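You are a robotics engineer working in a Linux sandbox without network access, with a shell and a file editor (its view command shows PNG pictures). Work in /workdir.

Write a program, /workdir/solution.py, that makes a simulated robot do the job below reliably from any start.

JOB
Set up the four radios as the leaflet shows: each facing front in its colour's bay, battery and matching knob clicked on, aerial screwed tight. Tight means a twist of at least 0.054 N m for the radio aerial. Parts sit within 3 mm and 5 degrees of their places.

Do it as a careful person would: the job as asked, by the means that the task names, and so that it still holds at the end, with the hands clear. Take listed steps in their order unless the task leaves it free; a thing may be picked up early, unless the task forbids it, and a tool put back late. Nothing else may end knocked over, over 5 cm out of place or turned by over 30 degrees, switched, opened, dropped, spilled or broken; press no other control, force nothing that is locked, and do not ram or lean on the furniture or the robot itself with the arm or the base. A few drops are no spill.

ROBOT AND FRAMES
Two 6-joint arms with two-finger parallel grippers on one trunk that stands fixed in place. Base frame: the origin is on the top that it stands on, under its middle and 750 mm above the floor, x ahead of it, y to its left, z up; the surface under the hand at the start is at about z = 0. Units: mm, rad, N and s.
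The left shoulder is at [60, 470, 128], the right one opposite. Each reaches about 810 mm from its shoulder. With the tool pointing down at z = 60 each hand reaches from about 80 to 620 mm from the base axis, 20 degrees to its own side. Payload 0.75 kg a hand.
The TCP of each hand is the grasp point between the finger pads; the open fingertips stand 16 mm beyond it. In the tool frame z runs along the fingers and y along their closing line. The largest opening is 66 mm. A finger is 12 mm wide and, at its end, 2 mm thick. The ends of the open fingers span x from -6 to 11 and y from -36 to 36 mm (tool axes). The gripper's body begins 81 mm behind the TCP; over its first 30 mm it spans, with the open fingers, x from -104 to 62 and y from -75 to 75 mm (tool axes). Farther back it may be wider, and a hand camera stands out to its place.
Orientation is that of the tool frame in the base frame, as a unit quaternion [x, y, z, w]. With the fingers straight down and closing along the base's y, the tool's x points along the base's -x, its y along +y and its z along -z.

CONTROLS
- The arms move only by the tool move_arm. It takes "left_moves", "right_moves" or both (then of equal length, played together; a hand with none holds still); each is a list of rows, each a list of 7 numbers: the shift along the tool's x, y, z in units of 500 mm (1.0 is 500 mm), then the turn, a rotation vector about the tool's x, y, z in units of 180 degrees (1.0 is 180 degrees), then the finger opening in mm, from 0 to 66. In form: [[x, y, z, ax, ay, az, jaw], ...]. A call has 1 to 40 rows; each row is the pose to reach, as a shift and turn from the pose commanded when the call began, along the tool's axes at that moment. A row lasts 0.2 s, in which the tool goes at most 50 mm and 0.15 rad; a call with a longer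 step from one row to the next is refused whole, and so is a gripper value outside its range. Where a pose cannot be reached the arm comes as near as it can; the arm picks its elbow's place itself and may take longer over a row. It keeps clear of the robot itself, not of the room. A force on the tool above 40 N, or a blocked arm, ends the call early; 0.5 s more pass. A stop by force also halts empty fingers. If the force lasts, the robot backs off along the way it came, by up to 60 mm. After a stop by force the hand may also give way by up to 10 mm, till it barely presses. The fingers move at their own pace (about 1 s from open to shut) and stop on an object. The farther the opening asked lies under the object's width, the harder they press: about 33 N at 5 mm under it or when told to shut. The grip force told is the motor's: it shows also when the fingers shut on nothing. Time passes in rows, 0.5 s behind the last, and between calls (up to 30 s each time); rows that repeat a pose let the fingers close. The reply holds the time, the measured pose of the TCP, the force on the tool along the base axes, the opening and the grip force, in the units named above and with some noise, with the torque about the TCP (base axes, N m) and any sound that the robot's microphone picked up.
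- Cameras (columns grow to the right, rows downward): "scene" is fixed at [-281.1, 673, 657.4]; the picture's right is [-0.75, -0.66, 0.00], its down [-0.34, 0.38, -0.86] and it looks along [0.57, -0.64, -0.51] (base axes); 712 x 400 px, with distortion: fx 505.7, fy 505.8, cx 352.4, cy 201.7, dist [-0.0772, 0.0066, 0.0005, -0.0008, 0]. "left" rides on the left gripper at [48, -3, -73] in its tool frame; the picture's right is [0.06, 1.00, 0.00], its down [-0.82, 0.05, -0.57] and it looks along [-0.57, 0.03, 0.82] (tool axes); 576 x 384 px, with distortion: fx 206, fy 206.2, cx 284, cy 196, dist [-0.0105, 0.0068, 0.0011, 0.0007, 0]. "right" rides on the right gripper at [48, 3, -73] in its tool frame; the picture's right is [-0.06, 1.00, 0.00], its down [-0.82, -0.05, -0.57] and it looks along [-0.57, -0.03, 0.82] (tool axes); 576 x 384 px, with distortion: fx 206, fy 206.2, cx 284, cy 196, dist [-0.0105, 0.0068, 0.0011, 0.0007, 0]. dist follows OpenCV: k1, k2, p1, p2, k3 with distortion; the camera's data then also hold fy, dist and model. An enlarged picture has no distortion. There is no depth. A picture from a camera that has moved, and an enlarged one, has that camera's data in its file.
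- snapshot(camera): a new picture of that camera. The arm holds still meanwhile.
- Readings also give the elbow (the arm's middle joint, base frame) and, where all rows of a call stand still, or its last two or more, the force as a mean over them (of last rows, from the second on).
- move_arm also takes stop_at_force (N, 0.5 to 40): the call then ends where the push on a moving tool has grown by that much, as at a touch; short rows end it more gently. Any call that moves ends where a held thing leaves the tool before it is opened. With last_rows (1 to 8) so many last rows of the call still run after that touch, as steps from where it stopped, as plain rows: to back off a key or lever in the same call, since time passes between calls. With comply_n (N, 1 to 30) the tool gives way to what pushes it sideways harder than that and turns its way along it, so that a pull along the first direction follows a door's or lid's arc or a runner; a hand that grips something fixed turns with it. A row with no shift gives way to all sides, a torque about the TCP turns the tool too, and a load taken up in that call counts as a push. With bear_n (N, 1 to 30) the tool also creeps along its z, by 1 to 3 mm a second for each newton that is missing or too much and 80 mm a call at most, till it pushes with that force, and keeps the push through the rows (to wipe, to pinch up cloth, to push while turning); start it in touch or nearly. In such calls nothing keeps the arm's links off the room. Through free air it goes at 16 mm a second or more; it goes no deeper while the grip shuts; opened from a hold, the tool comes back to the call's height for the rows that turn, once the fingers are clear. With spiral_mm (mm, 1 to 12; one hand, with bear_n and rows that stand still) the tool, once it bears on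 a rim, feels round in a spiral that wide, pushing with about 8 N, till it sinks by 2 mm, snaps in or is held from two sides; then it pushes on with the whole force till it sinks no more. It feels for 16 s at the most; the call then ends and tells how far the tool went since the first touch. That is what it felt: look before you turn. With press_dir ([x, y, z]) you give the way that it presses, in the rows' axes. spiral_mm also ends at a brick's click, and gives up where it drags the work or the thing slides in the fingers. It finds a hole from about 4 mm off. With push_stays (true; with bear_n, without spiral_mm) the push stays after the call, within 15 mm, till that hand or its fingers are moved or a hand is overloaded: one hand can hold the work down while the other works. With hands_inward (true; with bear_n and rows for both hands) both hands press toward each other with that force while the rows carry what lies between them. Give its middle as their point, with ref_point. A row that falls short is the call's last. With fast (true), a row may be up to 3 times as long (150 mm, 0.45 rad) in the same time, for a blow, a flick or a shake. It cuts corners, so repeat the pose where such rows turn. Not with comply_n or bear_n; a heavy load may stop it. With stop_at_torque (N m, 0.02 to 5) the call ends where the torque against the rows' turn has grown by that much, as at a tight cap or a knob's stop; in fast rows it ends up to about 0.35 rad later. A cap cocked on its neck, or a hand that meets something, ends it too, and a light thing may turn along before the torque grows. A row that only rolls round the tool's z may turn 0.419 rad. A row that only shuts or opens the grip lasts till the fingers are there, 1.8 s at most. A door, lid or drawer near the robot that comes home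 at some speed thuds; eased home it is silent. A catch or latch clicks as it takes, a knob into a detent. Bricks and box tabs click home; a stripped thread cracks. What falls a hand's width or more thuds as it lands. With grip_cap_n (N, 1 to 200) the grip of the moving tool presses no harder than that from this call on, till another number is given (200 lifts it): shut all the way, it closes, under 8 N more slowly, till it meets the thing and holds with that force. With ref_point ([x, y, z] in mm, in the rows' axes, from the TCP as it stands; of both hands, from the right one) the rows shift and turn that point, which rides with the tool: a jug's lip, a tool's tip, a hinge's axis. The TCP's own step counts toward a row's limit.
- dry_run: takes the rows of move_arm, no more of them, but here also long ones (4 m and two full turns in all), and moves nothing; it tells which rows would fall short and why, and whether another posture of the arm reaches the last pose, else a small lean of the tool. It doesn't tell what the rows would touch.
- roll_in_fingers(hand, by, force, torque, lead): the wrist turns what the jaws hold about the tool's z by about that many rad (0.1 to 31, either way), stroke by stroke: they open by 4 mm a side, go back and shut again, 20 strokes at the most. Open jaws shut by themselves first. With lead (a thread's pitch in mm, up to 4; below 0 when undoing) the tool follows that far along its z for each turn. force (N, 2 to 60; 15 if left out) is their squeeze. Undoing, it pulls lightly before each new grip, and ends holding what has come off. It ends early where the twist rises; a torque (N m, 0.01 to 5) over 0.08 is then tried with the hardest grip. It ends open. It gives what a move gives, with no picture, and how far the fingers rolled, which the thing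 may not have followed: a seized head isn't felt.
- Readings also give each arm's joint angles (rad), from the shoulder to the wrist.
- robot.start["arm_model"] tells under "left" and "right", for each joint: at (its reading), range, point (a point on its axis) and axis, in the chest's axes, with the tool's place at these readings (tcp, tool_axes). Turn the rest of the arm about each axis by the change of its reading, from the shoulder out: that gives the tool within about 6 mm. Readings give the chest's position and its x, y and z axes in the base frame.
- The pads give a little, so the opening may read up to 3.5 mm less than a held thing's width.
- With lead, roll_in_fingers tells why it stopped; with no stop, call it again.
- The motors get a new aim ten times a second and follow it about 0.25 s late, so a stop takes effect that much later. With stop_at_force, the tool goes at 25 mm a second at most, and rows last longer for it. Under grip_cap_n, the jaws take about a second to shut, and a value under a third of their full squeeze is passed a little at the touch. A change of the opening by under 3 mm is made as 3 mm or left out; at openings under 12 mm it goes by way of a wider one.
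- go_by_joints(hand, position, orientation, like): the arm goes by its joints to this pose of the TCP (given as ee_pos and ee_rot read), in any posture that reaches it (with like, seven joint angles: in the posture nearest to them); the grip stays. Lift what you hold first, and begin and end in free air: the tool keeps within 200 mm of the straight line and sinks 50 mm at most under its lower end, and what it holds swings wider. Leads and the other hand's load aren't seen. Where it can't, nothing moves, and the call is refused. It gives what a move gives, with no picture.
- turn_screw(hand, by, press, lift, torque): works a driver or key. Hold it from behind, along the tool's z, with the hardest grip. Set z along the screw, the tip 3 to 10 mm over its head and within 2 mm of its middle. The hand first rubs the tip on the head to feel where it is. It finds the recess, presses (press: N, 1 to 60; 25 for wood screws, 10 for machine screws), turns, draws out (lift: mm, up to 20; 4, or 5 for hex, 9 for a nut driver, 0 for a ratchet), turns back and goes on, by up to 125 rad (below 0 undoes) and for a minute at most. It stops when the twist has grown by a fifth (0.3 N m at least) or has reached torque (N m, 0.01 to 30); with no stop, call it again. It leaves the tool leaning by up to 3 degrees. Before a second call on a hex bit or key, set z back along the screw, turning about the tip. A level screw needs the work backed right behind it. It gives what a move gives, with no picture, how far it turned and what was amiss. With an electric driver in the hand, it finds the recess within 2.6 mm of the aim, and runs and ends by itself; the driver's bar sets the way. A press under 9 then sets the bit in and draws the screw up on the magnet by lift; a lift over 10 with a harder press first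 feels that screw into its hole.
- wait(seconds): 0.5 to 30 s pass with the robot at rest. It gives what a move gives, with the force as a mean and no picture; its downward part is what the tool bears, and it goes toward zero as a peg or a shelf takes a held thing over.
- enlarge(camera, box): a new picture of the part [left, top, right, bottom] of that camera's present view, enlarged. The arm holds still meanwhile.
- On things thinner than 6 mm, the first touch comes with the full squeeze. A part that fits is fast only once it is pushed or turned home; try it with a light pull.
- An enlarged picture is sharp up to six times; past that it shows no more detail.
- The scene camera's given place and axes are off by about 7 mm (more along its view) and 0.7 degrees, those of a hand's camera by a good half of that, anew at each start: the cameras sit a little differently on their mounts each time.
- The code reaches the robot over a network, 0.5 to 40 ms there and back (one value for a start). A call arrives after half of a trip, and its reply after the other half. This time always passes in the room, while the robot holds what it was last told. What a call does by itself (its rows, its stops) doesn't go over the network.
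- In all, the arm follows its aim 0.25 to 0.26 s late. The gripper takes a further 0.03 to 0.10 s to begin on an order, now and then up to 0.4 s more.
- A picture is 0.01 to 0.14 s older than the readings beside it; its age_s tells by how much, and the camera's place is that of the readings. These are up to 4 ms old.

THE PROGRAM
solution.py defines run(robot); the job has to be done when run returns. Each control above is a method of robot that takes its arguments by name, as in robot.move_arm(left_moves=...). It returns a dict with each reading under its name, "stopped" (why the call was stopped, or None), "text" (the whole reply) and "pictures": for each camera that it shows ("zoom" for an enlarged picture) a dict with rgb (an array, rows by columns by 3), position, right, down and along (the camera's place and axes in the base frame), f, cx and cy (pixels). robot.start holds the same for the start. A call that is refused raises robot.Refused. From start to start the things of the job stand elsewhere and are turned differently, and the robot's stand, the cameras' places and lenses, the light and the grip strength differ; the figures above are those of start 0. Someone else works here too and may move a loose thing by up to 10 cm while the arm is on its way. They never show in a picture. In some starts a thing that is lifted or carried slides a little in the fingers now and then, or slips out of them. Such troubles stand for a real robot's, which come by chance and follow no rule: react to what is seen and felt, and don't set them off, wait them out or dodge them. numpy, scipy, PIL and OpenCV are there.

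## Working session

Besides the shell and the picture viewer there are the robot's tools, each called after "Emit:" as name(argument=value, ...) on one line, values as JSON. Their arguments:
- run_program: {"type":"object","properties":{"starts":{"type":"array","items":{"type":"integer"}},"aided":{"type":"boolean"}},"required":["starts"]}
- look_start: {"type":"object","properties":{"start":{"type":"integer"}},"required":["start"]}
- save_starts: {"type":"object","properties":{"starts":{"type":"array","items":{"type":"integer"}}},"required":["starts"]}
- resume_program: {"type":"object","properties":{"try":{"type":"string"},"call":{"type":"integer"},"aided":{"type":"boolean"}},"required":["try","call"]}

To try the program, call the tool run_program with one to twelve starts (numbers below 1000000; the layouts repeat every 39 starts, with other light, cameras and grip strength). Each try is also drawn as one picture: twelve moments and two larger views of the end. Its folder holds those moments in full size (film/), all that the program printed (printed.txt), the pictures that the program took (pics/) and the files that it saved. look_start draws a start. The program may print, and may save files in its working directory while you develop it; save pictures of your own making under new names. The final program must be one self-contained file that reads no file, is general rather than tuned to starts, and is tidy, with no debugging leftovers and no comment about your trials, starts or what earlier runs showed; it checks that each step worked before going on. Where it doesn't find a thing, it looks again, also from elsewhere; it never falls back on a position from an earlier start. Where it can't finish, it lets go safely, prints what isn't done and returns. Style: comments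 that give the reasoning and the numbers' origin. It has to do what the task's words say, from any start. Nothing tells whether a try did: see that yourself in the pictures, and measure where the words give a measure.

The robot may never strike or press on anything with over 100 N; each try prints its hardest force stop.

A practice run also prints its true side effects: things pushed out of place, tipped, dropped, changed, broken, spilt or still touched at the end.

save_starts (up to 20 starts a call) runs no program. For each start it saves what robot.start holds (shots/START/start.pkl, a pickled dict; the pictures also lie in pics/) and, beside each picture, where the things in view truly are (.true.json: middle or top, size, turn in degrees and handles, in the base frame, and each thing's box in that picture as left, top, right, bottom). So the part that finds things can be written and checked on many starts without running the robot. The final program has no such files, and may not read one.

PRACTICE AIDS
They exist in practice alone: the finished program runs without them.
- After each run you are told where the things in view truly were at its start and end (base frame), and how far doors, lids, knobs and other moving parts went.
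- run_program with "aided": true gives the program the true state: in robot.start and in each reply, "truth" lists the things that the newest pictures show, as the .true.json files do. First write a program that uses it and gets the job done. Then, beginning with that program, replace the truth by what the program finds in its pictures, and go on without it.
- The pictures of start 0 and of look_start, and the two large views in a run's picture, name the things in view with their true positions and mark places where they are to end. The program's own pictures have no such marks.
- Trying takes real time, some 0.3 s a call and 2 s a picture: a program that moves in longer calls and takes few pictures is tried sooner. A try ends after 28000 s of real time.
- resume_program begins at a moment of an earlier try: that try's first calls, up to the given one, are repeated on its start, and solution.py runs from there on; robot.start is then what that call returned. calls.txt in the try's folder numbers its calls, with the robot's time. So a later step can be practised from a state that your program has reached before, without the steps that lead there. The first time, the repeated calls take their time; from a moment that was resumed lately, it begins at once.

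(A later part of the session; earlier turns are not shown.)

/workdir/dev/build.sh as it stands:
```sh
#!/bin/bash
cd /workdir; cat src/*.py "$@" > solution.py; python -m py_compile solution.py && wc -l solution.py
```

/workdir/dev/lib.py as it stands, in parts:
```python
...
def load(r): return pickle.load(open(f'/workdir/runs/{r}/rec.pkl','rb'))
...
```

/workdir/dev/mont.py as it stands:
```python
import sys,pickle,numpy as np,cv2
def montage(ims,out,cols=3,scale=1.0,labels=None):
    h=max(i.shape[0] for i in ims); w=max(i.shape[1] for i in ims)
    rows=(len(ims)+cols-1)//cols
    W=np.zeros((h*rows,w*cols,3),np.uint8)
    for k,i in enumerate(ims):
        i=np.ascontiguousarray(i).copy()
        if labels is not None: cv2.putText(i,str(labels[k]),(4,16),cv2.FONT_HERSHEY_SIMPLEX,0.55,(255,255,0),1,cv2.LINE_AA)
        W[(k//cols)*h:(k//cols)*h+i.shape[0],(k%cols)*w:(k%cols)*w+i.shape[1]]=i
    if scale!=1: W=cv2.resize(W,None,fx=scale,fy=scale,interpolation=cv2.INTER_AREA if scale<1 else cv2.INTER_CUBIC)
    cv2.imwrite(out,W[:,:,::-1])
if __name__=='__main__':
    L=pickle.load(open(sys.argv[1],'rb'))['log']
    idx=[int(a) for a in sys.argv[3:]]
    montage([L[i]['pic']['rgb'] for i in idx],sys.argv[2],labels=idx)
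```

```bash
cd /workdir; dev/build.sh; cp solution.py dev/final_067.py; cp -r src dev/src_067; for s in 59 60 61 62 63 64 65 66; do echo "== $s"; grep "SCATTERED\|AFRESH\|REVERSED\|MISHAP\|FOUND\|IDENT\|picked False\|TURN" runs/066_start$s/log.txt | cut -c1-120 | head -34; done
```

```text
2197 solution.py
== 59
[86] SCATTERED battery [-39.6  -9.4   0. ] [278.9 356.9   9. ] -108
[118] SCATTERED aerial [-15.1  18.4   0. ] [230.1 414.2   9. ] -72
[152] SCATTERED battery [-44.7  -3.8   0. ] [ 258.4 -382.4    9. ] -89
[153] AFRESH
[240]   IDENT 3 views merit 0.53 [224.1 -47.   82.9] tilt 96
[250]   IDENT 4 views merit 0.41 [ 255.3 -141.1   54.3] tilt 71
[260]   IDENT 4 views merit 0.46 [454.3 115.   61.4] tilt 2
[276]   IDENT 3 views merit 0.39 [340.2 -42.9  33.4] tilt 73
[280]   IDENT 2 views merit 0.47 [372.6  -1.5  47.9] tilt 54
[289]   IDENT 4 views merit 0.36 [323.  -65.9  69.7] tilt 89
[309]   IDENT 4 views merit 0.27 [253.9  15.   38.2] tilt 93
[319]   IDENT 3 views merit 0.49 [230.5 -16.2  37.1] tilt 96
[329]   IDENT 4 views merit 0.42 [318.7  82.7  43.4] tilt 94
[357]   IDENT 3 views merit 0.38 [202.7 -36.9  73.2] tilt 28
[372]   IDENT 4 views merit 0.37 [209.5 -41.8  39.7] tilt 93
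[384]   IDENT 3 views merit 0.37 [176.6 -72.5  44.3] tilt 91
[409]   IDENT 2 views merit 0.31 [252.   19.9  46.7] tilt 88
[421]   IDENT 3 views merit 0.43 [195.7 -27.2  29.8] tilt 92
[425]   IDENT 1 views merit 0.32 [-40.5 -18.1  47.1] tilt 60
[447]   IDENT 4 views merit 0.88 [ 257.5 -382.1   56.9] tilt 0
[447]   FOUND AGAIN battery [ 257.8 -382.1   55. ] tilt 0 yaw -88 buried 0.0
[460]   IDENT 3 views merit 0.53 [207.6 -54.8  70. ] tilt 23
[470]   IDENT 4 views merit 0.39 [ 253.7 -143.5   57.4] tilt 76
[480]   IDENT 4 views merit 0.48 [455.3 116.1  60. ] tilt 1
[496]   IDENT 3 views merit 0.35 [318.7 -65.7  32.7] tilt 76
[500]   IDENT 2 views merit 0.48 [371.1  -2.1  50. ] tilt 56
[509]   IDENT 4 views merit 0.38 [339.8 -45.6  50.6] tilt 92
[529]   IDENT 4 views merit 0.35 [266.7  50.   27.8] tilt 89
[539]   IDENT 3 views merit 0.49 [232.4 -15.2  33.6] tilt 89
[549]   IDENT 4 views merit 0.43 [321.4  86.3  64.8] tilt 26
[577]   IDENT 3 views merit 0.49 [193.1 -57.   39.4] tilt 92
[592]   IDENT 4 views merit 0.42 [172.1 -86.3  61.6] tilt 89
[607]   IDENT 4 views merit 0.40 [219.8 -42.5  54.1] tilt 90
[632]   IDENT 2 views merit 0.34 [244.6  11.   48.1] tilt 87
== 60
[87] SCATTERED battery [31.2 10.5  0. ] [323.6 308.9   9. ] -111
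[120] SCATTERED battery [29.7  1.6  0. ] [ 326.1 -198.7    9. ] -94
[152] SCATTERED aerial [42.2 -3.   0. ] [ 264.7 -296.1    9. ] 39
[154] AFRESH
[237]   IDENT 2 views merit 0.40 [435.7  55.3  29.3] tilt 88
[248]   IDENT 4 views merit 0.44 [ 244.3 -119.9   23.9] tilt 89
[258]   IDENT 4 views merit 0.42 [ 229.5 -114.7    9.4] tilt 91
[277]   IDENT 4 views merit 0.25 [275.6 -60.9  70.1] tilt 34
[286]   IDENT 4 views merit 0.87 [ 328.2 -198.5   56.4] tilt 0
[286]   FOUND AGAIN battery [ 328.3 -198.6   55. ] tilt 0 yaw -94 buried 0.0
[296]   IDENT 2 views merit 0.46 [441.9  12.2  38.1] tilt 93
[300]   IDENT 2 views merit 0.34 [409.6  84.1 100.4] tilt 129
[311]   IDENT 4 views merit 0.43 [ 249.4 -114.8   11.1] tilt 91
[330]   IDENT 4 views merit 0.30 [292.7 -24.2  27.6] tilt 92
[340]   IDENT 4 views merit 0.40 [ 245.  -117.8   42.4] tilt 74
[350]   IDENT 4 views merit 0.34 [246.  -93.3  89.1] tilt 12
[368]   IDENT 3 views merit 0.26 [272.3  11.6  65.9] tilt 85
[379]   IDENT 4 views merit 0.34 [267.9  51.9  41.9] tilt 91
[388]   IDENT 4 views merit 0.27 [276.4 102.9  30.7] tilt 91
[414]   IDENT 4 views merit 0.38 [ 247.5 -127.3   25.8] tilt 88
[425]   IDENT 4 views merit 0.42 [ 239.5 -115.5   18.8] tilt 87
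[435]   IDENT 3 views merit 0.43 [182.9  10.9  48. ] tilt 88
[452]   IDENT 1 views merit 0.52 [-75.7  54.6  74.3] tilt 124
[462]   IDENT 3 views merit 0.43 [185.1  39.4  40.8] tilt 89
[475]   IDENT 3 views merit 0.40 [197.8  84.9  37. ] tilt 95
[497]   IDENT 4 views merit 0.49 [ 266.2 -389.1   22.4] tilt 89
[507]   IDENT 4 views merit 0.49 [ 305.4 -389.    22.8] tilt 89
[517]   IDENT 4 views merit 0.47 [ 281.2 -389.    23.9] tilt 87
[536]   IDENT 4 views merit 0.38 [207.3 220.3  33.8] tilt 77
[545]   IDENT 4 views merit 0.79 [325.1 309.6  55.8] tilt 0
[545]   FOUND AGAIN battery [325.2 309.8  55. ] tilt 0 yaw -112 buried 0.0
[563]   IDENT 3 views merit 0.35 [207.8  78.8  56.9] tilt 37
[574]   IDENT 3 views merit 0.36 [205.8  72.   57.6] tilt 30
[595]   IDENT 4 views merit 0.32 [221.8 -80.5  55.7] tilt 33
== 61
[91] SCATTERED battery [ 22.7 -28.1   0. ] [341.9 213.1   9. ] 71
[124] SCATTERED battery [28.2  4.7  0. ] [ 312.6 -379.6    9. ] 84
[156] SCATTERED aerial [-20.4 -24.    0. ] [ 190.5 -379.4    9. ] 95
[158] AFRESH
[244]   IDENT 3 views merit 0.39 [451.5 123.3  63.3] tilt 78
[250]   IDENT 3 views merit 0.39 [293.6  46.2  71.6] tilt 95
[255]   IDENT 2 views merit 0.55 [342.2  -9.   56.3] tilt 110
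[274]   IDENT 4 views merit 0.38 [248.8 -34.   28.1] tilt 91
[283]   IDENT 4 views merit 0.33 [329.6 -76.2  64.4] tilt 27
[292]   IDENT 4 views merit 0.43 [ 465.7 -178.    40.7] tilt 87
[311]   IDENT 4 views merit 0.81 [342.1 214.8  55.9] tilt 0
[311]   FOUND AGAIN battery [342.1 214.8  55. ] tilt 0 yaw 72 buried 0.0
[324]   IDENT 3 views merit 0.37 [292.9  45.8  66.9] tilt 95
[333]   IDENT 4 views merit 0.33 [333.2  24.8  62.4] tilt 89
[337]   IDENT 2 views merit 0.47 [435.   23.4  60.8] tilt 120
[357]   IDENT 4 views merit 0.37 [240.5 -27.7  27.9] tilt 91
[368]   IDENT 4 views merit 0.34 [261.6 -32.9  74.7] tilt 64
[377]   IDENT 4 views merit 0.44 [ 466.5 -178.    16.1] tilt 89
[393]   IDENT 3 views merit 0.37 [373.3  14.8  70.5] tilt 46
[397]   IDENT 2 views merit 0.45 [380.4   8.2  65.6] tilt 45
[407]   IDENT 4 views merit 0.47 [266.4  74.2  64.1] tilt 91
[435]   IDENT 3 views merit 0.39 [167.4  33.6  63.2] tilt 37
[444]   IDENT 3 views merit 0.37 [211.8  30.7  41.9] tilt 86
[451]   IDENT 2 views merit 0.39 [ 40.6 -17.9  47.4] tilt 20
[467]   IDENT 1 views merit 0.52 [-60.7  59.1  76.6] tilt 126
[477]   IDENT 3 views merit 0.42 [174.4  34.2  68.6] tilt 24
[485]   IDENT 3 views merit 0.40 [231.   80.9  34.1] tilt 92
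[505]   IDENT 4 views merit 0.72 [ 312.9 -377.8   57.2] tilt 1
[505]   FOUND AGAIN battery [ 313.3 -377.8   55. ] tilt 0 yaw -96 buried 0.0
[514]   IDENT 2 views merit 0.29 [361.5 -37.2  79.1] tilt 40
[525]   IDENT 4 views merit 0.32 [242.6  55.8  51. ] tilt 43
[535]   IDENT 3 views merit 0.22 [160.7 108.9  56. ] tilt 24
[549]   IDENT 2 views merit 0.46 [373.8 -28.8  66.6] tilt 151
[556]   IDENT 3 views merit 0.37 [302.7  12.8  53.9] tilt 46
== 62
[87] SCATTERED battery [-21.7 -36.4   0. ] [274.6 334.8   9. ] -41
[119] SCATTERED aerial [-17.5 -37.4   0. ] [208.8 239.3   9. ] 35
[153] SCATTERED battery [-28.7  -4.1   0. ] [ 271.3 -248.5    9. ] 83
[154] AFRESH
[237]   IDENT 2 views merit 0.44 [444.6  10.4  42. ] tilt 99
[241]   IDENT 2 views merit 0.50 [445.6  89.7  55. ] tilt 70
[251]   IDENT 4 views merit 0.54 [ 261.3 -150.    44.9] tilt 84
[267]   IDENT 3 views merit 0.38 [298.5  21.4  45.8] tilt 85
[274]   IDENT 3 views merit 0.50 [290.8 -43.8  59.6] tilt 89
[283]   IDENT 4 views merit 0.88 [ 270.2 -250.3   56.5] tilt 0
[283]   FOUND AGAIN battery [ 270.5 -250.5   55. ] tilt 0 yaw 83 buried 0.0
[297]   IDENT 4 views merit 0.59 [279.  -97.2  32.6] tilt 91
[301]   IDENT 2 views merit 0.51 [424.1  14.6  74.9] tilt 37
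[311]   IDENT 4 views merit 0.36 [299.1  46.3  42.7] tilt 88
[328]   IDENT 3 views merit 0.37 [298.3  22.4  43.4] tilt 88
[338]   IDENT 4 views merit 0.53 [278.1 -96.1  38.6] tilt 91
[347]   IDENT 4 views merit 0.59 [295.9 -97.9  41.6] tilt 89
[363]   IDENT 3 views merit 0.38 [298.5  21.3  45.8] tilt 87
[372]   IDENT 4 views merit 0.37 [299.7  55.7  42.7] tilt 89
[378]   IDENT 3 views merit 0.50 [291.9  99.3  55.8] tilt 87
[406]   IDENT 3 views merit 0.56 [194.9 -45.8  34.5] tilt 88
[421]   IDENT 4 views merit 0.55 [191.  -88.2  42.6] tilt 89
[430]   IDENT 4 views merit 0.56 [ 247.9 -166.1   39.2] tilt 101
[446]   IDENT 1 views merit 0.40 [-66.7  24.8 130.1] tilt 32
[455]   IDENT 4 views merit 0.34 [251.8 168.4  35.1] tilt 95
[464]   IDENT 3 views merit 0.36 [217.6 127.3  73.6] tilt 26
[483]   IDENT 4 views merit 0.51 [ 250.6 -178.1   35.9] tilt 92
[498]   IDENT 3 views merit 0.52 [ 171.3 -374.1   38.6] tilt 86
[507]   IDENT 4 views merit 0.47 [ 416.4 -385.5   37. ] tilt 106
[528]   IDENT 4 views merit 0.79 [275.7 333.   56.7] tilt 0
[528]   FOUND AGAIN battery [275.9 333.1  55. ] tilt 0 yaw -41 buried 0.0
[543]   IDENT 4 views merit 0.42 [ 266.7 -127.9   58.5] tilt 33
[551]   IDENT 3 views merit 0.31 [268.1  28.3  53.9] tilt 34
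[562]   IDENT 4 views merit 0.43 [278.6 -28.   58. ] tilt 145
== 63
[88] SCATTERED battery [-37.2 -21.5   0. ] [234.4 353.1   9. ] 82
[120] SCATTERED battery [-42.9   5.3   0. ] [ 251.3 -241.9    9. ] 58
[152] SCATTERED aerial [20.1 22.8  0. ] [ 237.4 -313.7    9. ] -75
[154] AFRESH
[241]   IDENT 4 views merit 0.37 [ 258.  -168.6   31.8] tilt 97
[251]   IDENT 4 views merit 0.37 [ 258.7 -141.8   51.6] tilt 97
[256]   IDENT 2 views merit 0.53 [402.2 -26.8  78.1] tilt 17
[275]   IDENT 4 views merit 0.83 [ 251.1 -240.4   56. ] tilt 0
[275]   FOUND AGAIN battery [ 251.4 -240.5   55. ] tilt 0 yaw 58 buried 0.0
[290]   IDENT 4 views merit 0.41 [ 256.3 -159.3   19.3] tilt 84
[299]   IDENT 4 views merit 0.38 [ 258.9 -159.7   16.7] tilt 99
[304]   IDENT 2 views merit 0.41 [428.5  28.   42. ] tilt 94
[323]   IDENT 4 views merit 0.39 [296.5 -77.2  44.9] tilt 88
[330]   IDENT 3 views merit 0.40 [274.  -29.2  37.6] tilt 89
[339]   IDENT 4 views merit 0.43 [289.5 -83.2  56.3] tilt 88
[358]   IDENT 4 views merit 0.44 [267.8  50.8  34.2] tilt 92
[365]   IDENT 3 views merit 0.36 [280.5  33.5  44.4] tilt 98
[374]   IDENT 4 views merit 0.58 [436.8 165.5  28.6] tilt 91
[399]   IDENT 4 views merit 0.35 [ 247.7 -160.7   15.7] tilt 82
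[409]   IDENT 4 views merit 0.34 [ 256.6 -160.1   14.9] tilt 83
[419]   IDENT 4 views merit 0.46 [ 247.6 -171.7   26.7] tilt 87
[435]   IDENT 1 views merit 0.53 [-77.5  61.3  74.3] tilt 116
[444]   IDENT 4 views merit 0.38 [231.1 181.7  22.4] tilt 87
[454]   IDENT 3 views merit 0.41 [197.2   7.5  22.6] tilt 89
[472]   IDENT 4 views merit 0.33 [ 259.4 -172.6   34.9] tilt 81
[487]   IDENT 3 views merit 0.32 [ 154.6 -387.8   14.5] tilt 90
[496]   IDENT 4 views merit 0.42 [ 435.  -168.7   67.6] tilt 14
[520]   IDENT 4 views merit 0.88 [234.8 353.1  55.9] tilt 0
[520]   FOUND AGAIN battery [234.9 353.2  55. ] tilt 0 yaw 82 buried 0.0
[535]   IDENT 4 views merit 0.27 [276.6 -95.   56.6] tilt 31
[542]   IDENT 3 views merit 0.31 [271.4 -17.9  57.5] tilt 146
[553]   IDENT 4 views merit 0.36 [266.1  40.6  56.5] tilt 143
[573]   IDENT 4 views merit 0.30 [ 273.9 -114.8   55.3] tilt 38
[582]   IDENT 4 views merit 0.29 [ 278.6 -114.2   56.9] tilt 33
== 64
[87] SCATTERED battery [-41.2 -10.8   0. ] [235.5 201.5   9. ] 115
[120] SCATTERED aerial [-16.5 -37.2   0. ] [183.1 321.9   9. ] -115
[154] SCATTERED battery [-28.5  29.1   0. ] [ 260.1 -383.5    9. ] 70
[186] SCATTERED aerial [-12.6 -32.1   0. ] [ 201.6 -418.5    9. ] 133
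[188] AFRESH
[277]   IDENT 3 views merit 0.34 [188.4  31.8  23.3] tilt 91
[288]   IDENT 4 views merit 0.36 [ 260.5 -132.2   58.3] tilt 89
[293]   IDENT 2 views merit 0.51 [425.4  86.7  56.2] tilt 73
[313]   IDENT 4 views merit 0.33 [232.2 -64.2  28.9] tilt 87
[321]   IDENT 3 views merit 0.44 [206.6 -20.9  57.1] tilt 89
[330]   IDENT 4 views merit 0.36 [ 269.2 -155.7   72.9] tilt 39
[350]   IDENT 4 views merit 0.48 [294.1  34.5  40.6] tilt 88
[359]   IDENT 4 views merit 0.81 [233.9 202.1  56.7] tilt 0
[359]   FOUND AGAIN battery [234.  202.1  55. ] tilt 0 yaw 115 buried 0.0
[376]   IDENT 3 views merit 0.35 [192.9  22.4  23.6] tilt 92
[385]   IDENT 3 views merit 0.43 [226.8 -64.1  57.2] tilt 89
[395]   IDENT 4 views merit 0.39 [ 253.2 -120.    58.5] tilt 87
[414]   IDENT 4 views merit 0.37 [227.5 -65.   56.6] tilt 88
[426]   IDENT 4 views merit 0.34 [214.   -6.9  33.6] tilt 79
[435]   IDENT 4 views merit 0.31 [ 279.5 -157.9   29.1] tilt 87
[455]   IDENT 4 views merit 0.49 [287.   49.1  40.3] tilt 88
[460]   IDENT 2 views merit 0.00
[466]   IDENT 2 views merit 0.46 [272.7  -2.3  41.8] tilt 108
[492]   IDENT 3 views merit 0.34 [189.2  26.7  27.6] tilt 94
[504]   IDENT 4 views merit 0.38 [235.9 -55.8  35.2] tilt 90
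[514]   IDENT 3 views merit 0.37 [208.7  44.5  33.7] tilt 87
[540]   IDENT 2 views merit 0.37 [211.4   2.   57.1] tilt 93
[548]   IDENT 3 views merit 0.43 [233.7  83.5  34.4] tilt 91
[560]   IDENT 3 views merit 0.40 [231.   80.9  43.4] tilt 86
[582]   IDENT 4 views merit 0.85 [ 257.8 -383.1   57.8] tilt 0
[582]   FOUND AGAIN battery [ 257.9 -383.3   55. ] tilt 0 yaw 70 buried 0.0
[598]   IDENT 4 views merit 0.34 [249.3 -38.3  32.4] tilt 81
[605]   IDENT 3 views merit 0.33 [237.6  -3.9  33.5] tilt 78
[625]   IDENT 4 views merit 0.31 [247.7 -36.9  35.7] tilt 98
== 65
[89] SCATTERED battery [ 23.5 -16.4   0. ] [330.1 353.7   9. ] -92
[120] SCATTERED aerial [-33.4 -24.1   0. ] [199.1 253.4   9. ] -70
[151] SCATTERED battery [-41.1 -15.    0. ] [ 264.6 -382.4    9. ] 64
[182] SCATTERED aerial [-25.9  21.    0. ] [ 204.4 -198.1    9. ] -28
[184] AFRESH
[271]   IDENT 4 views merit 0.24 [294.  -32.8  60.3] tilt 25
[279]   IDENT 3 views merit 0.37 [280.8  22.8  54.4] tilt 33
[288]   IDENT 4 views merit 0.29 [271.8 120.8  55.7] tilt 36
[307]   IDENT 4 views merit 0.92 [ 204.  -199.8   41.9] tilt 0
[307]   FOUND AGAIN aerial [ 203.9 -199.8   40. ] tilt 0 yaw -8 buried 0.0
[321]   IDENT 4 views merit 0.28 [290.2 -33.5  58.8] tilt 28
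[329]   IDENT 3 views merit 0.22 [266.3  32.   53.2] tilt 48
[338]   IDENT 4 views merit 0.28 [274.2 104.1  57.9] tilt 35
[357]   IDENT 4 views merit 0.34 [ 307.  -143.8   33.1] tilt 86
[366]   IDENT 4 views merit 0.28 [284.6 -57.2  58.4] tilt 32
[374]   IDENT 3 views merit 0.24 [267.6  30.7  54.3] tilt 131
[394]   IDENT 4 views merit 0.91 [199.8 256.7  42.4] tilt 0
[394]   FOUND AGAIN aerial [199.9 256.6  40. ] tilt 0 yaw 1 buried 0.0
[678]   picked False left battery w 65.6 None
[678]   MISHAP the battery lies where it cannot be taken plan_turn g
[681]   MISHAP the battery could not be fitted; the battery lies where it cannot be taken install _install
[723]   MISHAP the battery lies where it cannot be taken plan_turn g
[726]   MISHAP the battery could not be fitted; the battery lies where it cannot be taken install _install
[730]   MISHAP the green knob is not where it was __init__ pick
[762]   IDENT 4 views merit 0.46 [239.4 -66.7  34.2] tilt 91
[785]   IDENT 4 views merit 0.76 [ 232.3 -395.9   18.9] tilt 0
[785]   FOUND AGAIN green knob [ 232.4 -396.    17.5] tilt 0 yaw 8 buried 0.0
[991]   MISHAP the battery lies where it cannot be taken plan_turn g
[994]   MISHAP the battery could not be fitted; the battery lies where it cannot be taken install _install
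[994]   MISHAP the battery lies where it cannot be taken plan_turn g
[997]   MISHAP the battery could not be fitted; the battery lies where it cannot be taken install _install
== 66
[87] SCATTERED battery [23.7 28.6  0. ] [302.  402.1   9. ] 87
[119] SCATTERED battery [28.4 11.   0. ] [ 332.4 -237.9    9. ] 84
[150] SCATTERED aerial [20.4 38.7  0. ] [ 249.4 -303.7    9. ] 31
[152] AFRESH
[241]   IDENT 4 views merit 0.36 [286.4 119.6  59.4] tilt 71
[246]   IDENT 2 views merit 0.41 [418.7  20.1  51.3] tilt 57
[250]   IDENT 2 views merit 0.40 [416.5 -52.7  80. ] tilt 135
[268]   IDENT 4 views merit 0.73 [ 330.2 -240.5   57.5] tilt 0
[268]   FOUND AGAIN battery [ 330.1 -240.5   55. ] tilt 0 yaw 83 buried 0.0
[284]   IDENT 4 views merit 0.36 [283.   77.5  40.5] tilt 96
[294]   IDENT 4 views merit 0.43 [ 263.7 -177.9   28.7] tilt 85
[299]   IDENT 2 views merit 0.52 [439.4  71.1  58.9] tilt 66
[317]   IDENT 3 views merit 0.41 [294.4  46.2  32.8] tilt 92
[328]   IDENT 4 views merit 0.36 [ 289.4 -113.1   76.7] tilt 21
[337]   IDENT 4 views merit 0.46 [ 270.2 -125.9   35.2] tilt 89
[357]   IDENT 4 views merit 0.38 [280.5 113.3  88.5] tilt 70
[365]   IDENT 3 views merit 0.44 [268.7   1.   52.5] tilt 97
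[376]   IDENT 4 views merit 0.38 [284.3  85.5  46.2] tilt 86
[401]   IDENT 4 views merit 0.34 [ 262.  -172.4   31.3] tilt 78
[411]   IDENT 4 views merit 0.46 [237.3 -94.9  31.8] tilt 91
[421]   IDENT 4 views merit 0.47 [ 254.6 -122.9   32.4] tilt 89
[437]   IDENT 1 views merit 0.37 [-55.5   0.7  58.1] tilt 123
[445]   IDENT 3 views merit 0.27 [254.6  11.6  33.4] tilt 92
[457]   IDENT 4 views merit 0.37 [261.7  59.4  36. ] tilt 94
[476]   IDENT 4 views merit 0.41 [ 266.9 -183.3   34.9] tilt 84
[490]   IDENT 3 views merit 0.34 [ 174.  -393.8   53.5] tilt 82
[503]   IDENT 3 views merit 0.39 [ 238.  -438.2   24.8] tilt 89
[523]   IDENT 4 views merit 0.73 [301.3 398.7  57.4] tilt 0
[523]   FOUND AGAIN battery [301.4 398.9  55. ] tilt 0 yaw 87 buried 0.0
[538]   IDENT 4 views merit 0.35 [ 270.2 -118.3   59.4] tilt 31
[544]   IDENT 3 views merit 0.39 [292.5 -22.7  58.8] tilt 31
[554]   IDENT 4 views merit 0.27 [327.  129.4  57.2] tilt 34
[573]   IDENT 4 views merit 0.35 [ 274.6 -130.3   32.5] tilt 90
[577]   IDENT 2 views merit 0.45 [452.6   0.1  30.6] tilt 58
```

```bash
cd /workdir; grep "survey" runs/066_start65/log.txt | tail -1 | cut -c1-1500; awk -F'[][]' '$2>=640 && $2<=730' runs/066_start65/log.txt | grep -v "glide" | cut -c1-170 | head -50; echo ======; grep -n "MISHAP\|FOUND\|install\|picked\|landed" runs/066_start59/log.txt | cut -c1-150 | sed -n 7,40p
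```

```text
[256] survey left [-0.9 -0.7 -0.5  3.5 -0.7 -1.3] [-4.7 -3.2  0.3] [ 0.1  0.4 -0.1] [-1.2 -2.3  1.2] [('charger', array([266.3,  -6.7]), -84), ('board', array([ 304., -310.]), -90), ('battery', array([ 305.8, -247.8]), -90), ('aerial', array([ 231.6, -340.4]), -2), ('red radio', array([ 376.4, -368.3]), -90), ('green radio', array([ 376. , -247.6]), -90), ('green knob', array([ 395.8, -215. ]), 0), ('blue knob', array([ 231.3, -276.3]), 0), ('board', array([307., 310.]), -90), ('aerial', array([236.1, 397.4]), 0), ('battery', array([332.6, 354.7]), -92), ('battery', array([310.7, 248.6]), -90), ('yellow radio', array([398.2, 369.1]), -140), ('blue radio', array([384.2, 273.3]), 36), ('red knob', array([244.2, 354.2]), 0), ('yellow knob', array([236.3, 220.8]), 0), ('battery', array([329.3, 354.3]), -82)]
[641]     sight 73 battery held sup 0.74 n 137 d [ 0.  0.  0. -0. -0. -0.]
[642]     sight 74 blue radio  sup 0.95 n 43 d [-0.1  0.2 -0.1  0.  -0.   0.1]
[642]    rel [ 0.2 -0.4 45.   0.  -0.4]
[646]   !! move_arm ['the right tool went since the first touch: [0.0, -0.4, -19.7]', 'stopped in row 3 (right hand): it sank and bears again, or is held from two sides; 
[646]      press 6 {'spiral_mm': 2} tip [ 305.  -120.6   33.6] F [0.7 0.1 1.2] w 51.0 t 1224.5
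[647]     sight 75 battery held sup 0.82 n 106 d [ 0.1  0.4 -0.1  0.4 -0.1  0. ]
[648]     sight 76 blue radio  sup 0.94 n 104 d [-0.8  0.5  0.5 -0.   0.1  0.4]
[648]    rel [ 1.   0.7 14.5  1.1 -0.2]
[654]   !! move_arm ['heard: snap']
[655]      push [ 2.2  2.4 -0.1] [ 0.4 -0.4 -0.1] steps 7 Fmax 28 lat 8 F [-1.2 -0.8 -4.5] True
[658]   done battery [0. 0. 0. 0. 0. 0.]
[658] install battery red radio
[663]     sight 77 battery  sup 0.94 n 81 d [-1.4 -2.2  1.1  0.  -0.1 -0.1]
[673]     sight 78 battery held sup 0.39 n 106 d [-2.3 -0.8 -1.1 -0.6  1.8 -1.1]
[674]     sight 79 battery held sup 0.28 n 101 d [-0.6  0.  -1.  -0.   1.6  0.4]
[675]     sight 80 battery held sup 0.53 n 87 d [ 0.8  0.5 -0.4  0.4 -0.7  0.7]
[675]      landed [ 3.8 -3.9 24.3] [-1.7 -2.2 -0. ] F [-0.4  0.1 -2.5]
[678]   picked False left battery w 65.6 None
[678]   MISHAP the battery lies where it cannot be taken plan_turn g
[681]   MISHAP the battery could not be fitted; the battery lies where it cannot be taken install _install
[681] install battery green radio
[684]     sight 81 battery  sup 0.95 n 111 d [-1.3 -1.6  1.4  0.  -0.2 -0.1]
[694]     sight 82 battery held sup 0.83 n 137 d [ 1.6  0.7  0.2  0.5 -1.1  0.4]
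[694]   picked True left battery w 51.3 [ 2.9  1.6 88.7]
[698]     sight 83 battery held sup 0.76 n 137 d [-0.1  0.2  0.3 -0.   0.  -0. ]
[699]     sight 84 green radio  sup 0.93 n 46 d [-0.5 -0.5 -0.4  0.   0.  -0.6]
[699]    rel [  1.6   7.6 109.7   2.9  -7.6]
[701]     sight 85 battery held sup 0.80 n 137 d [-0.  0.  0.  0.  0. -0.]
[702]     sight 86 green radio  sup 1.00 n 42 d [-0.4  0.2 -0.4  0.  -0.   0.3]
[702]    rel [-1.1  2.1 51.9  0.5 -2. ]
[705]     sight 87 battery held sup 0.82 n 137 d [ 0. -0. -0.  0.  0.  0.]
[706]     sight 88 green radio  sup 1.00 n 43 d [ 0.1 -0.2 -0.4  0.   0.  -0.1]
[706]    rel [ 1.2  0.3 46.7  0.6 -2. ]
[712]      press 6 {} tip [296.5 -42.7  30.3] F [ 2.7 -5.4  9.9] w 51.0 t 1303.8
[713]     sight 89 battery held sup 0.85 n 106 d [-0.2  1.2 -0.1  0.9  0.2 -0.1]
[714]     sight 90 green radio  sup 0.94 n 101 d [-0.5 -0.  -0.3 -0.1  0.2  0.1]
[714]    rel [ 1.5  1.3 13.6  1.3 -0.3]
[718]   !! move_arm ['heard: snap']
[720]      push [1.1 1.2 0.2] [0.4 0.1 0.1] steps 6 Fmax 26 lat 9 F [-1.4  3.2 -1.7] True
[723]   done battery [0. 0. 0. 0. 0. 0.]
[723] install battery yellow radio
[723]   MISHAP the battery lies where it cannot be taken plan_turn g
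[726]   MISHAP the battery could not be fitted; the battery lies where it cannot be taken install _install
[726] install green knob green radio
[730]     sight 91 green knob  sup 0.22 n 78 d [ 4.1 -7.4 -0.  -0.  -0.   0. ]
[730]   MISHAP the green knob is not where it was __init__ pick
======
70:[447]   FOUND AGAIN battery [ 257.8 -382.1   55. ] tilt 0 yaw -88 buried 0.0
130:[717]   FOUND AGAIN battery [277.2 356.   55. ] tilt 0 yaw -109 buried 0.0
171:[943]   FOUND AGAIN aerial [229.7 412.4  40. ] tilt 0 yaw -1 buried 0.0
172:[943] install red radio charger
176:[956]   picked True right red radio w 21.0 [ 1.6 -9.4 86.2]
194:[981] install green radio charger
198:[994]   picked True right green radio w 21.0 [ 3.  -9.  87.9]
216:[1019] install yellow radio charger
220:[1034]   picked True left yellow radio w 21.0 [ 3.3 10.  87.5]
238:[1058] install blue radio charger
242:[1071]   picked True left blue radio w 21.0 [ 1.4  9.9 85.6]
260:[1095] install battery red radio
264:[1110]   picked True right battery w 51.3 [ 4.3  0.3 87.1]
283:[1145] install battery blue radio
287:[1160]   picked True left battery w 51.3 [ 4.6  0.7 87.7]
306:[1193] install battery yellow radio
312:[1211]   picked True right battery w 51.3 [ 1.9 -1.1 88.2]
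314:[1212]   MISHAP the battery is not in the fingers any more __init__ dropped
403:[1758]   MISHAP the battery was not found find g
404:[1761]   MISHAP the battery could not be fitted; the battery is not in the fingers any more; the battery was not found install _install
405:[1761] install battery green radio
409:[1775]   picked True left battery w 51.3 [ 3.   0.1 88.4]
428:[1808] install green knob green radio
432:[1826]   picked True right green knob w 16.2 [ 2.8  0.  19.1]
448:[1853] install blue knob blue radio
452:[1866]   picked True right blue knob w 16.2 [ 5.2 -0.1 20.5]
454:[1881]      landed [-0.3  0.2  1. ] [-0.6 -0.7  0.1] F [-0.3 -1.   6.8]
458:[1902]   picked True left blue knob w 15.6 [ 2.6  0.  18.9]
475:[1928] install red knob red radio
479:[1943]   picked True left red knob w 15.9 [ 2.4  0.1 18.9]
481:[1958]      landed [-0.5 -0.1  0.3] [ 0.1 -0.6 -0.1] F [-0.4  2.4  6.2]
485:[1979]   picked True right red knob w 15.6 [ 2.3  0.1 17.7]
501:[2007] install aerial red radio
505:[2020]   picked True right aerial w 12.9 [ 1.5 -0.1 33.7]
```

```bash
cd /workdir; sed -n 306,316p runs/066_start59/log.txt | cut -c1-200; cd dev; cat > q1.py <<'E'
from lib import *
st,log,notes=load('066_start59')
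for i in range(1196,1222):
    n,k,r=log[i]
    b=[(t['centre'],t.get('tilt'),t['yaw']) for t in r.get('truth',[]) if 'battery' in t['name'] and t['centre'][1]<-150]
    print(i+1,n,len(k.get('right_moves',[])),r.get('time_s'),r.get('right_ee_pos'),r.get('right_gripper_width'),r.get('stopped'),b)
E
python q1.py | cut -c1-260
```

```text
[1193] install battery yellow radio
[1195]      not allowed [ 255.2 -382.2   97. ] [  0.   0. -10.]
[1197]      not allowed [ 255.2 -382.2   97. ] [  0.   0. -10.]
[1201]     sight 77 battery  sup 0.88 n 145 d [ 0.1  0.2  1.3 -0.  -0.   0. ]
[1208]     glide [ 0.1 -0.6 -0.5] [-0.5 -0.2 -0.2] [-0.1  0.1  1.5]
[1211]     sight 78 battery held sup 0.88 n 145 d [ 1.1  0.5  0.1  0.1 -0.8 -0. ]
[1211]   picked True right battery w 51.3 [ 1.9 -1.1 88.2]
[1212]   !! move_arm ['heard: thud, thud', 'stopped in row 6 (right hand): the held thing left the tool; the commanded pose is now the measured one']
[1212]   MISHAP the battery is not in the fingers any more __init__ dropped
[1213]   !! move_arm ['heard: thud, thud']
[1222]      not allowed [ 240.6 -380.6  265.6] [  0.   0. -10.]
1197 dry_run 12 None None None None [([252.0, -376.0, 55.0], 0, -87.0)]
1198 dry_run 12 None None None None [([252.0, -376.0, 55.0], 0, -87.0)]
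1199 move_arm 6 3105.3 [255.7, -374.3, 157.4] 65.1 None [([252.0, -376.0, 55.0], 0, -87.0)]
1200 move_arm 2 3106.2 [251.7, -370.4, 136.8] 65.1 None [([252.0, -376.0, 55.0], 0, -87.0)]
1201 enlarge 0 None None None None [([252.0, -376.0, 55.0], 0, -87.0)]
1202 move_arm 2 3107.3 [251.2, -370.3, 136.1] 65.1 None [([252.0, -376.0, 55.0], 0, -87.0)]
1203 move_arm 2 3108.3 [253.3, -372.3, 127.0] 65.1 None [([252.0, -376.0, 55.0], 0, -87.0)]
1204 move_arm 1 3109.1 [252.6, -373.0, 122.2] 65.1 None [([252.0, -376.0, 55.0], 0, -87.0)]
1205 move_arm 3 3110.2 [253.7, -371.2, 107.0] 65.1 None [([252.0, -376.0, 55.0], 0, -87.0)]
1206 move_arm 1 3111.0 [252.7, -372.3, 103.2] 65.1 None [([252.0, -376.0, 55.0], 0, -87.0)]
1207 move_arm 1 3111.7 [254.0, -373.1, 100.6] 65.1 None [([252.0, -376.0, 55.0], 0, -87.0)]
1208 move_arm 1 3112.5 [253.2, -372.2, 98.1] 65.1 None [([252.0, -376.0, 55.0], 0, -87.0)]
1209 move_arm 2 3113.8 [253.3, -372.5, 97.8] 51.3 None [([252.0, -376.0, 55.0], 0, -87.0)]
1210 move_arm 5 3115.4 [252.5, -372.3, 122.4] 51.3 None [([252.0, -376.0, 79.0], 0, -87.0)]
1211 enlarge 0 None None None None [([252.0, -376.0, 80.0], 0, -87.0)]
1212 move_arm 7 3117.2 [250.1, -374.1, 215.6] 2.7 stopped in row 6 (right hand): the held thing left the tool; the commanded pose is now the measured one [([261.0, -838.0, -681.0], 74, -88.0)]
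1213 move_arm 2 3118.6 [250.3, -374.0, 216.1] 21.9 None [([431.0, -1116.0, -741.0], 90, -160.0)]
1214 move_arm 7 3120.6 [251.5, -375.2, 266.8] 21.9 None [([431.0, -1116.0, -741.0], 90, -160.0)]
1215 move_arm 2 3122.1 [251.8, -374.9, 267.8] 66.0 None [([431.0, -1116.0, -741.0], 90, -160.0)]
1216 dry_run 12 None None None None [([431.0, -1116.0, -741.0], 90, -160.0)]
1217 move_arm 1 3122.9 [262.9, -376.6, 265.2] 66.0 None [([431.0, -1116.0, -741.0], 90, -160.0)]
1218 snapshot 0 None None None None [([431.0, -1116.0, -741.0], 90, -160.0)]
1219 dry_run 12 None None None None [([431.0, -1116.0, -741.0], 90, -160.0)]
1220 move_arm 18 3127.2 [243.7, -391.3, 264.1] 66.0 None [([431.0, -1116.0, -741.0], 90, -160.0)]
1221 snapshot 0 None None None None [([431.0, -1116.0, -741.0], 90, -160.0)]
1222 dry_run 12 None None None None [([431.0, -1116.0, -741.0], 90, -160.0)]
```

```bash
cd /workdir && ls && wc -l solution.py && cmp solution.py dev/final_067.py && echo same && grep -n "def survey_board" -A 110 src/e_job.py | head -260
```

```text
__pycache__
dev
pics
runs
shots
solution.py
src
start0
2197 solution.py
same
262:    def survey_board(self, arm, sightings):
263-        """Finds the board on this arm's side and the parts on it, and calibrates the arm on them as well."""
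264-        views, found, board = [], [], Part('board', BOARD)
265-
266-        def add(part, hits):
267-            # A knob is so small that a corner of the radio of its colour scores up to 0.6 too.
268-            if hits and hits[0][0] > (0.72 if part.name == 'knob' else 0.45):
269-                part.T = hits[0][1]
270-                found.append(part)
271-                self.parts.append(part)
272-
273-        for stations in (((215, 310, 180), (340, 310, 180), (290, 240, 90), (290, 380, 90)),
274-                         ((180, 220, 150), (380, 220, 210), (180, 400, 210), (380, 400, 150))):
275-            views += [self.look_from(arm, self.view_pose(arm, (x, arm.sign * y, 40), 310, arm.sign * yaw * DEG))
276-                      for x, y, yaw in stations]
277-            if board.T is None:
278-                T = board_outline(views, (280, arm.sign * 310))
279-                if T is None:
280-                    continue
281-                board.T = max((T, T @ upright(0, 0, 0, math.pi)),
282-                              key=lambda T: sum(hits[0][0] for _, hits in self.in_holders(views, T)))
283-                self.parts.append(board)
284-                self.fixtures.append(Part('holders', SOCKETS, T=board.T))
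285-            for part, hits in self.in_holders(views, board.T):
286-                add(part, hits)
287-            for part in self.missing():
288-                if part.colour:
289-                    add(part, self.on_board(views, part, board))
290-            for reaches in ((4, 3, 2, 1.5), (2, 1.5, 1)):
291-                more = [Sighting(view, part, part.T, spread(3, 2, 0.7, 3), self.parts, reaches)
292-                        for view in views for part in found]
293-                movable = found + ([self.charger] if arm is self.arms[0] else [])
294-                calibrate(arm, sightings + [s for s in more if s.support > 0.6], movable)
295-            if len(found) >= 8:
296-                break
297-
298-    def missing(self):
299-        """Those of the sixteen parts whose place is not known."""
300-        parts = []
301-        for name, shape in (('radio', RADIO), ('battery', BATTERY), ('knob', KNOB), ('aerial', AERIAL)):
302-            known = [part.colour for part in self.parts if part.name == name]
303-            if shape.tint is None:
304-                parts += [Part(name, shape, colour) for colour in COLOURS if colour not in known]
305-            else:
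306-                parts += [Part(name, shape) for _ in COLOURS[len(known):]]
307-        return parts
308-
309-    # ---- looking again
310-
311-    def stations(self, target, distance, pitch):
312-        """Sends the nearer hand to look at target from four sides, as far as there is room for it."""
313-        arm = self.arms[int(target[1] > 0)]
314-        arm.jaw = 66.0 if arm.held is None else arm.jaw
315-        for bearing in (180, 90, 0, -90):
316-            poses = (self.view_pose(arm, target, distance, (bearing + aside) * DEG, (pitch - more) * DEG)
317-                     for more in (0, 15) for aside in (0, 25, -25))
318-            for T in poses:
319-                if arm.reaches(T) and self.clearance(T, 66) > 20 and self.is_allowed(arm, T, 66):
320-                    self.travel(arm, T)
321-                    yield arm
322-                    break
323-
324-    def likely_poses(self, views, part, middle):
325-        """Poses within 150 mm of middle in which the part may rest, at different places, best first."""
326-        step = 3 if part.name == 'knob' else 5
327-        maps, hits = [EdgeMap(view, part, self.parts, 0.6 * step) for view in views], []
328-        for tile in lattice(120, 60) + (*middle, 0):
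329-            if np.any(np.abs(tile[:2] - np.clip(tile[:2], *TABLE)) > 10):
330-                continue
331-            if np.max(tint_map(views, part.tint, ground_grid(tile, 36, self.level_at(tile)[0]), [12 * Z])) < 0.3:
332-                continue
333-            slides = lattice(30, step)
334-            slides[:, 2] = self.level_at(tile + slides)
335-            slides = np.r_[slides, slides + HOLDER_HEIGHT * Z]
336-            for ring in attitudes(part):
337-                hits.append(max((sweep(maps, part, shift(*tile) @ T, slides) for T in ring), key=lambda hit: hit[0]))
338-        poses = []
339-        for score, T in sorted(hits, key=lambda hit: -hit[0]):
340-            if score > 0.35 and all(np.linalg.norm(apply(T - other, part.shape.middle)) > 25 for other in poses):
341-                poses.append(T)
342-        return poses
343-
344-    def find_charger(self):
345-        for x, y in ((255, 60), (255, -60)):
346-            for arm in self.stations(np.array([x, y, CHARGER_TOP]), 340, 0):
347-                view = self.snapshot(arm)
348-                guess = charger_from_labels(view)
349-                if guess is not None:
350-                    self.charger.T = upright(*guess[:2, 3], 0, yaw_of(guess))
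351-                    self.settle(self.charger)
352-                    if self.check_charger(arm, 0):
353-                        return self.settle(self.charger)
354-        raise DeadEnd('the charger was not found again')
355-
356-    def find(self, part):
357-        """Looks for a part that was moved or dropped: around its last place, then all over the table."""
358-        last = np.clip(part.middle[:2], *TABLE) if part.T is not None else np.array([280, 0])
359-        places = sorted(itertools.product((90, 300), (-350, -117, 117, 350)), key=lambda p: np.linalg.norm(p - last))
360-        around = self.parts + [thing for thing in self.fixtures if thing.shape is SOCKETS]     # may hide some of it
361-
362-        def possible(T):
363-            return apply(T, part.shape.corners)[:, 2].min() > -5 and self.is_free(part, T, -3)
364-
365-        for x, y in [last] + places:
366-            views = [self.snapshot(arm) for arm in self.stations(np.array([max(x, 90), y, 30]), 310, 0)]
367-            poses = [T for T in self.likely_poses(views, part, (x, y)) if self.is_free(part, T, -6)] if views else []
368-            for T in poses[:3]:
369-                middle = apply(T, part.shape.middle)
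370-                close = [self.zoom(arm, [middle], 30 + part.shape.height / 3)
371-                         for arm in self.stations(middle, 240, -15)]
372-                if close:
```

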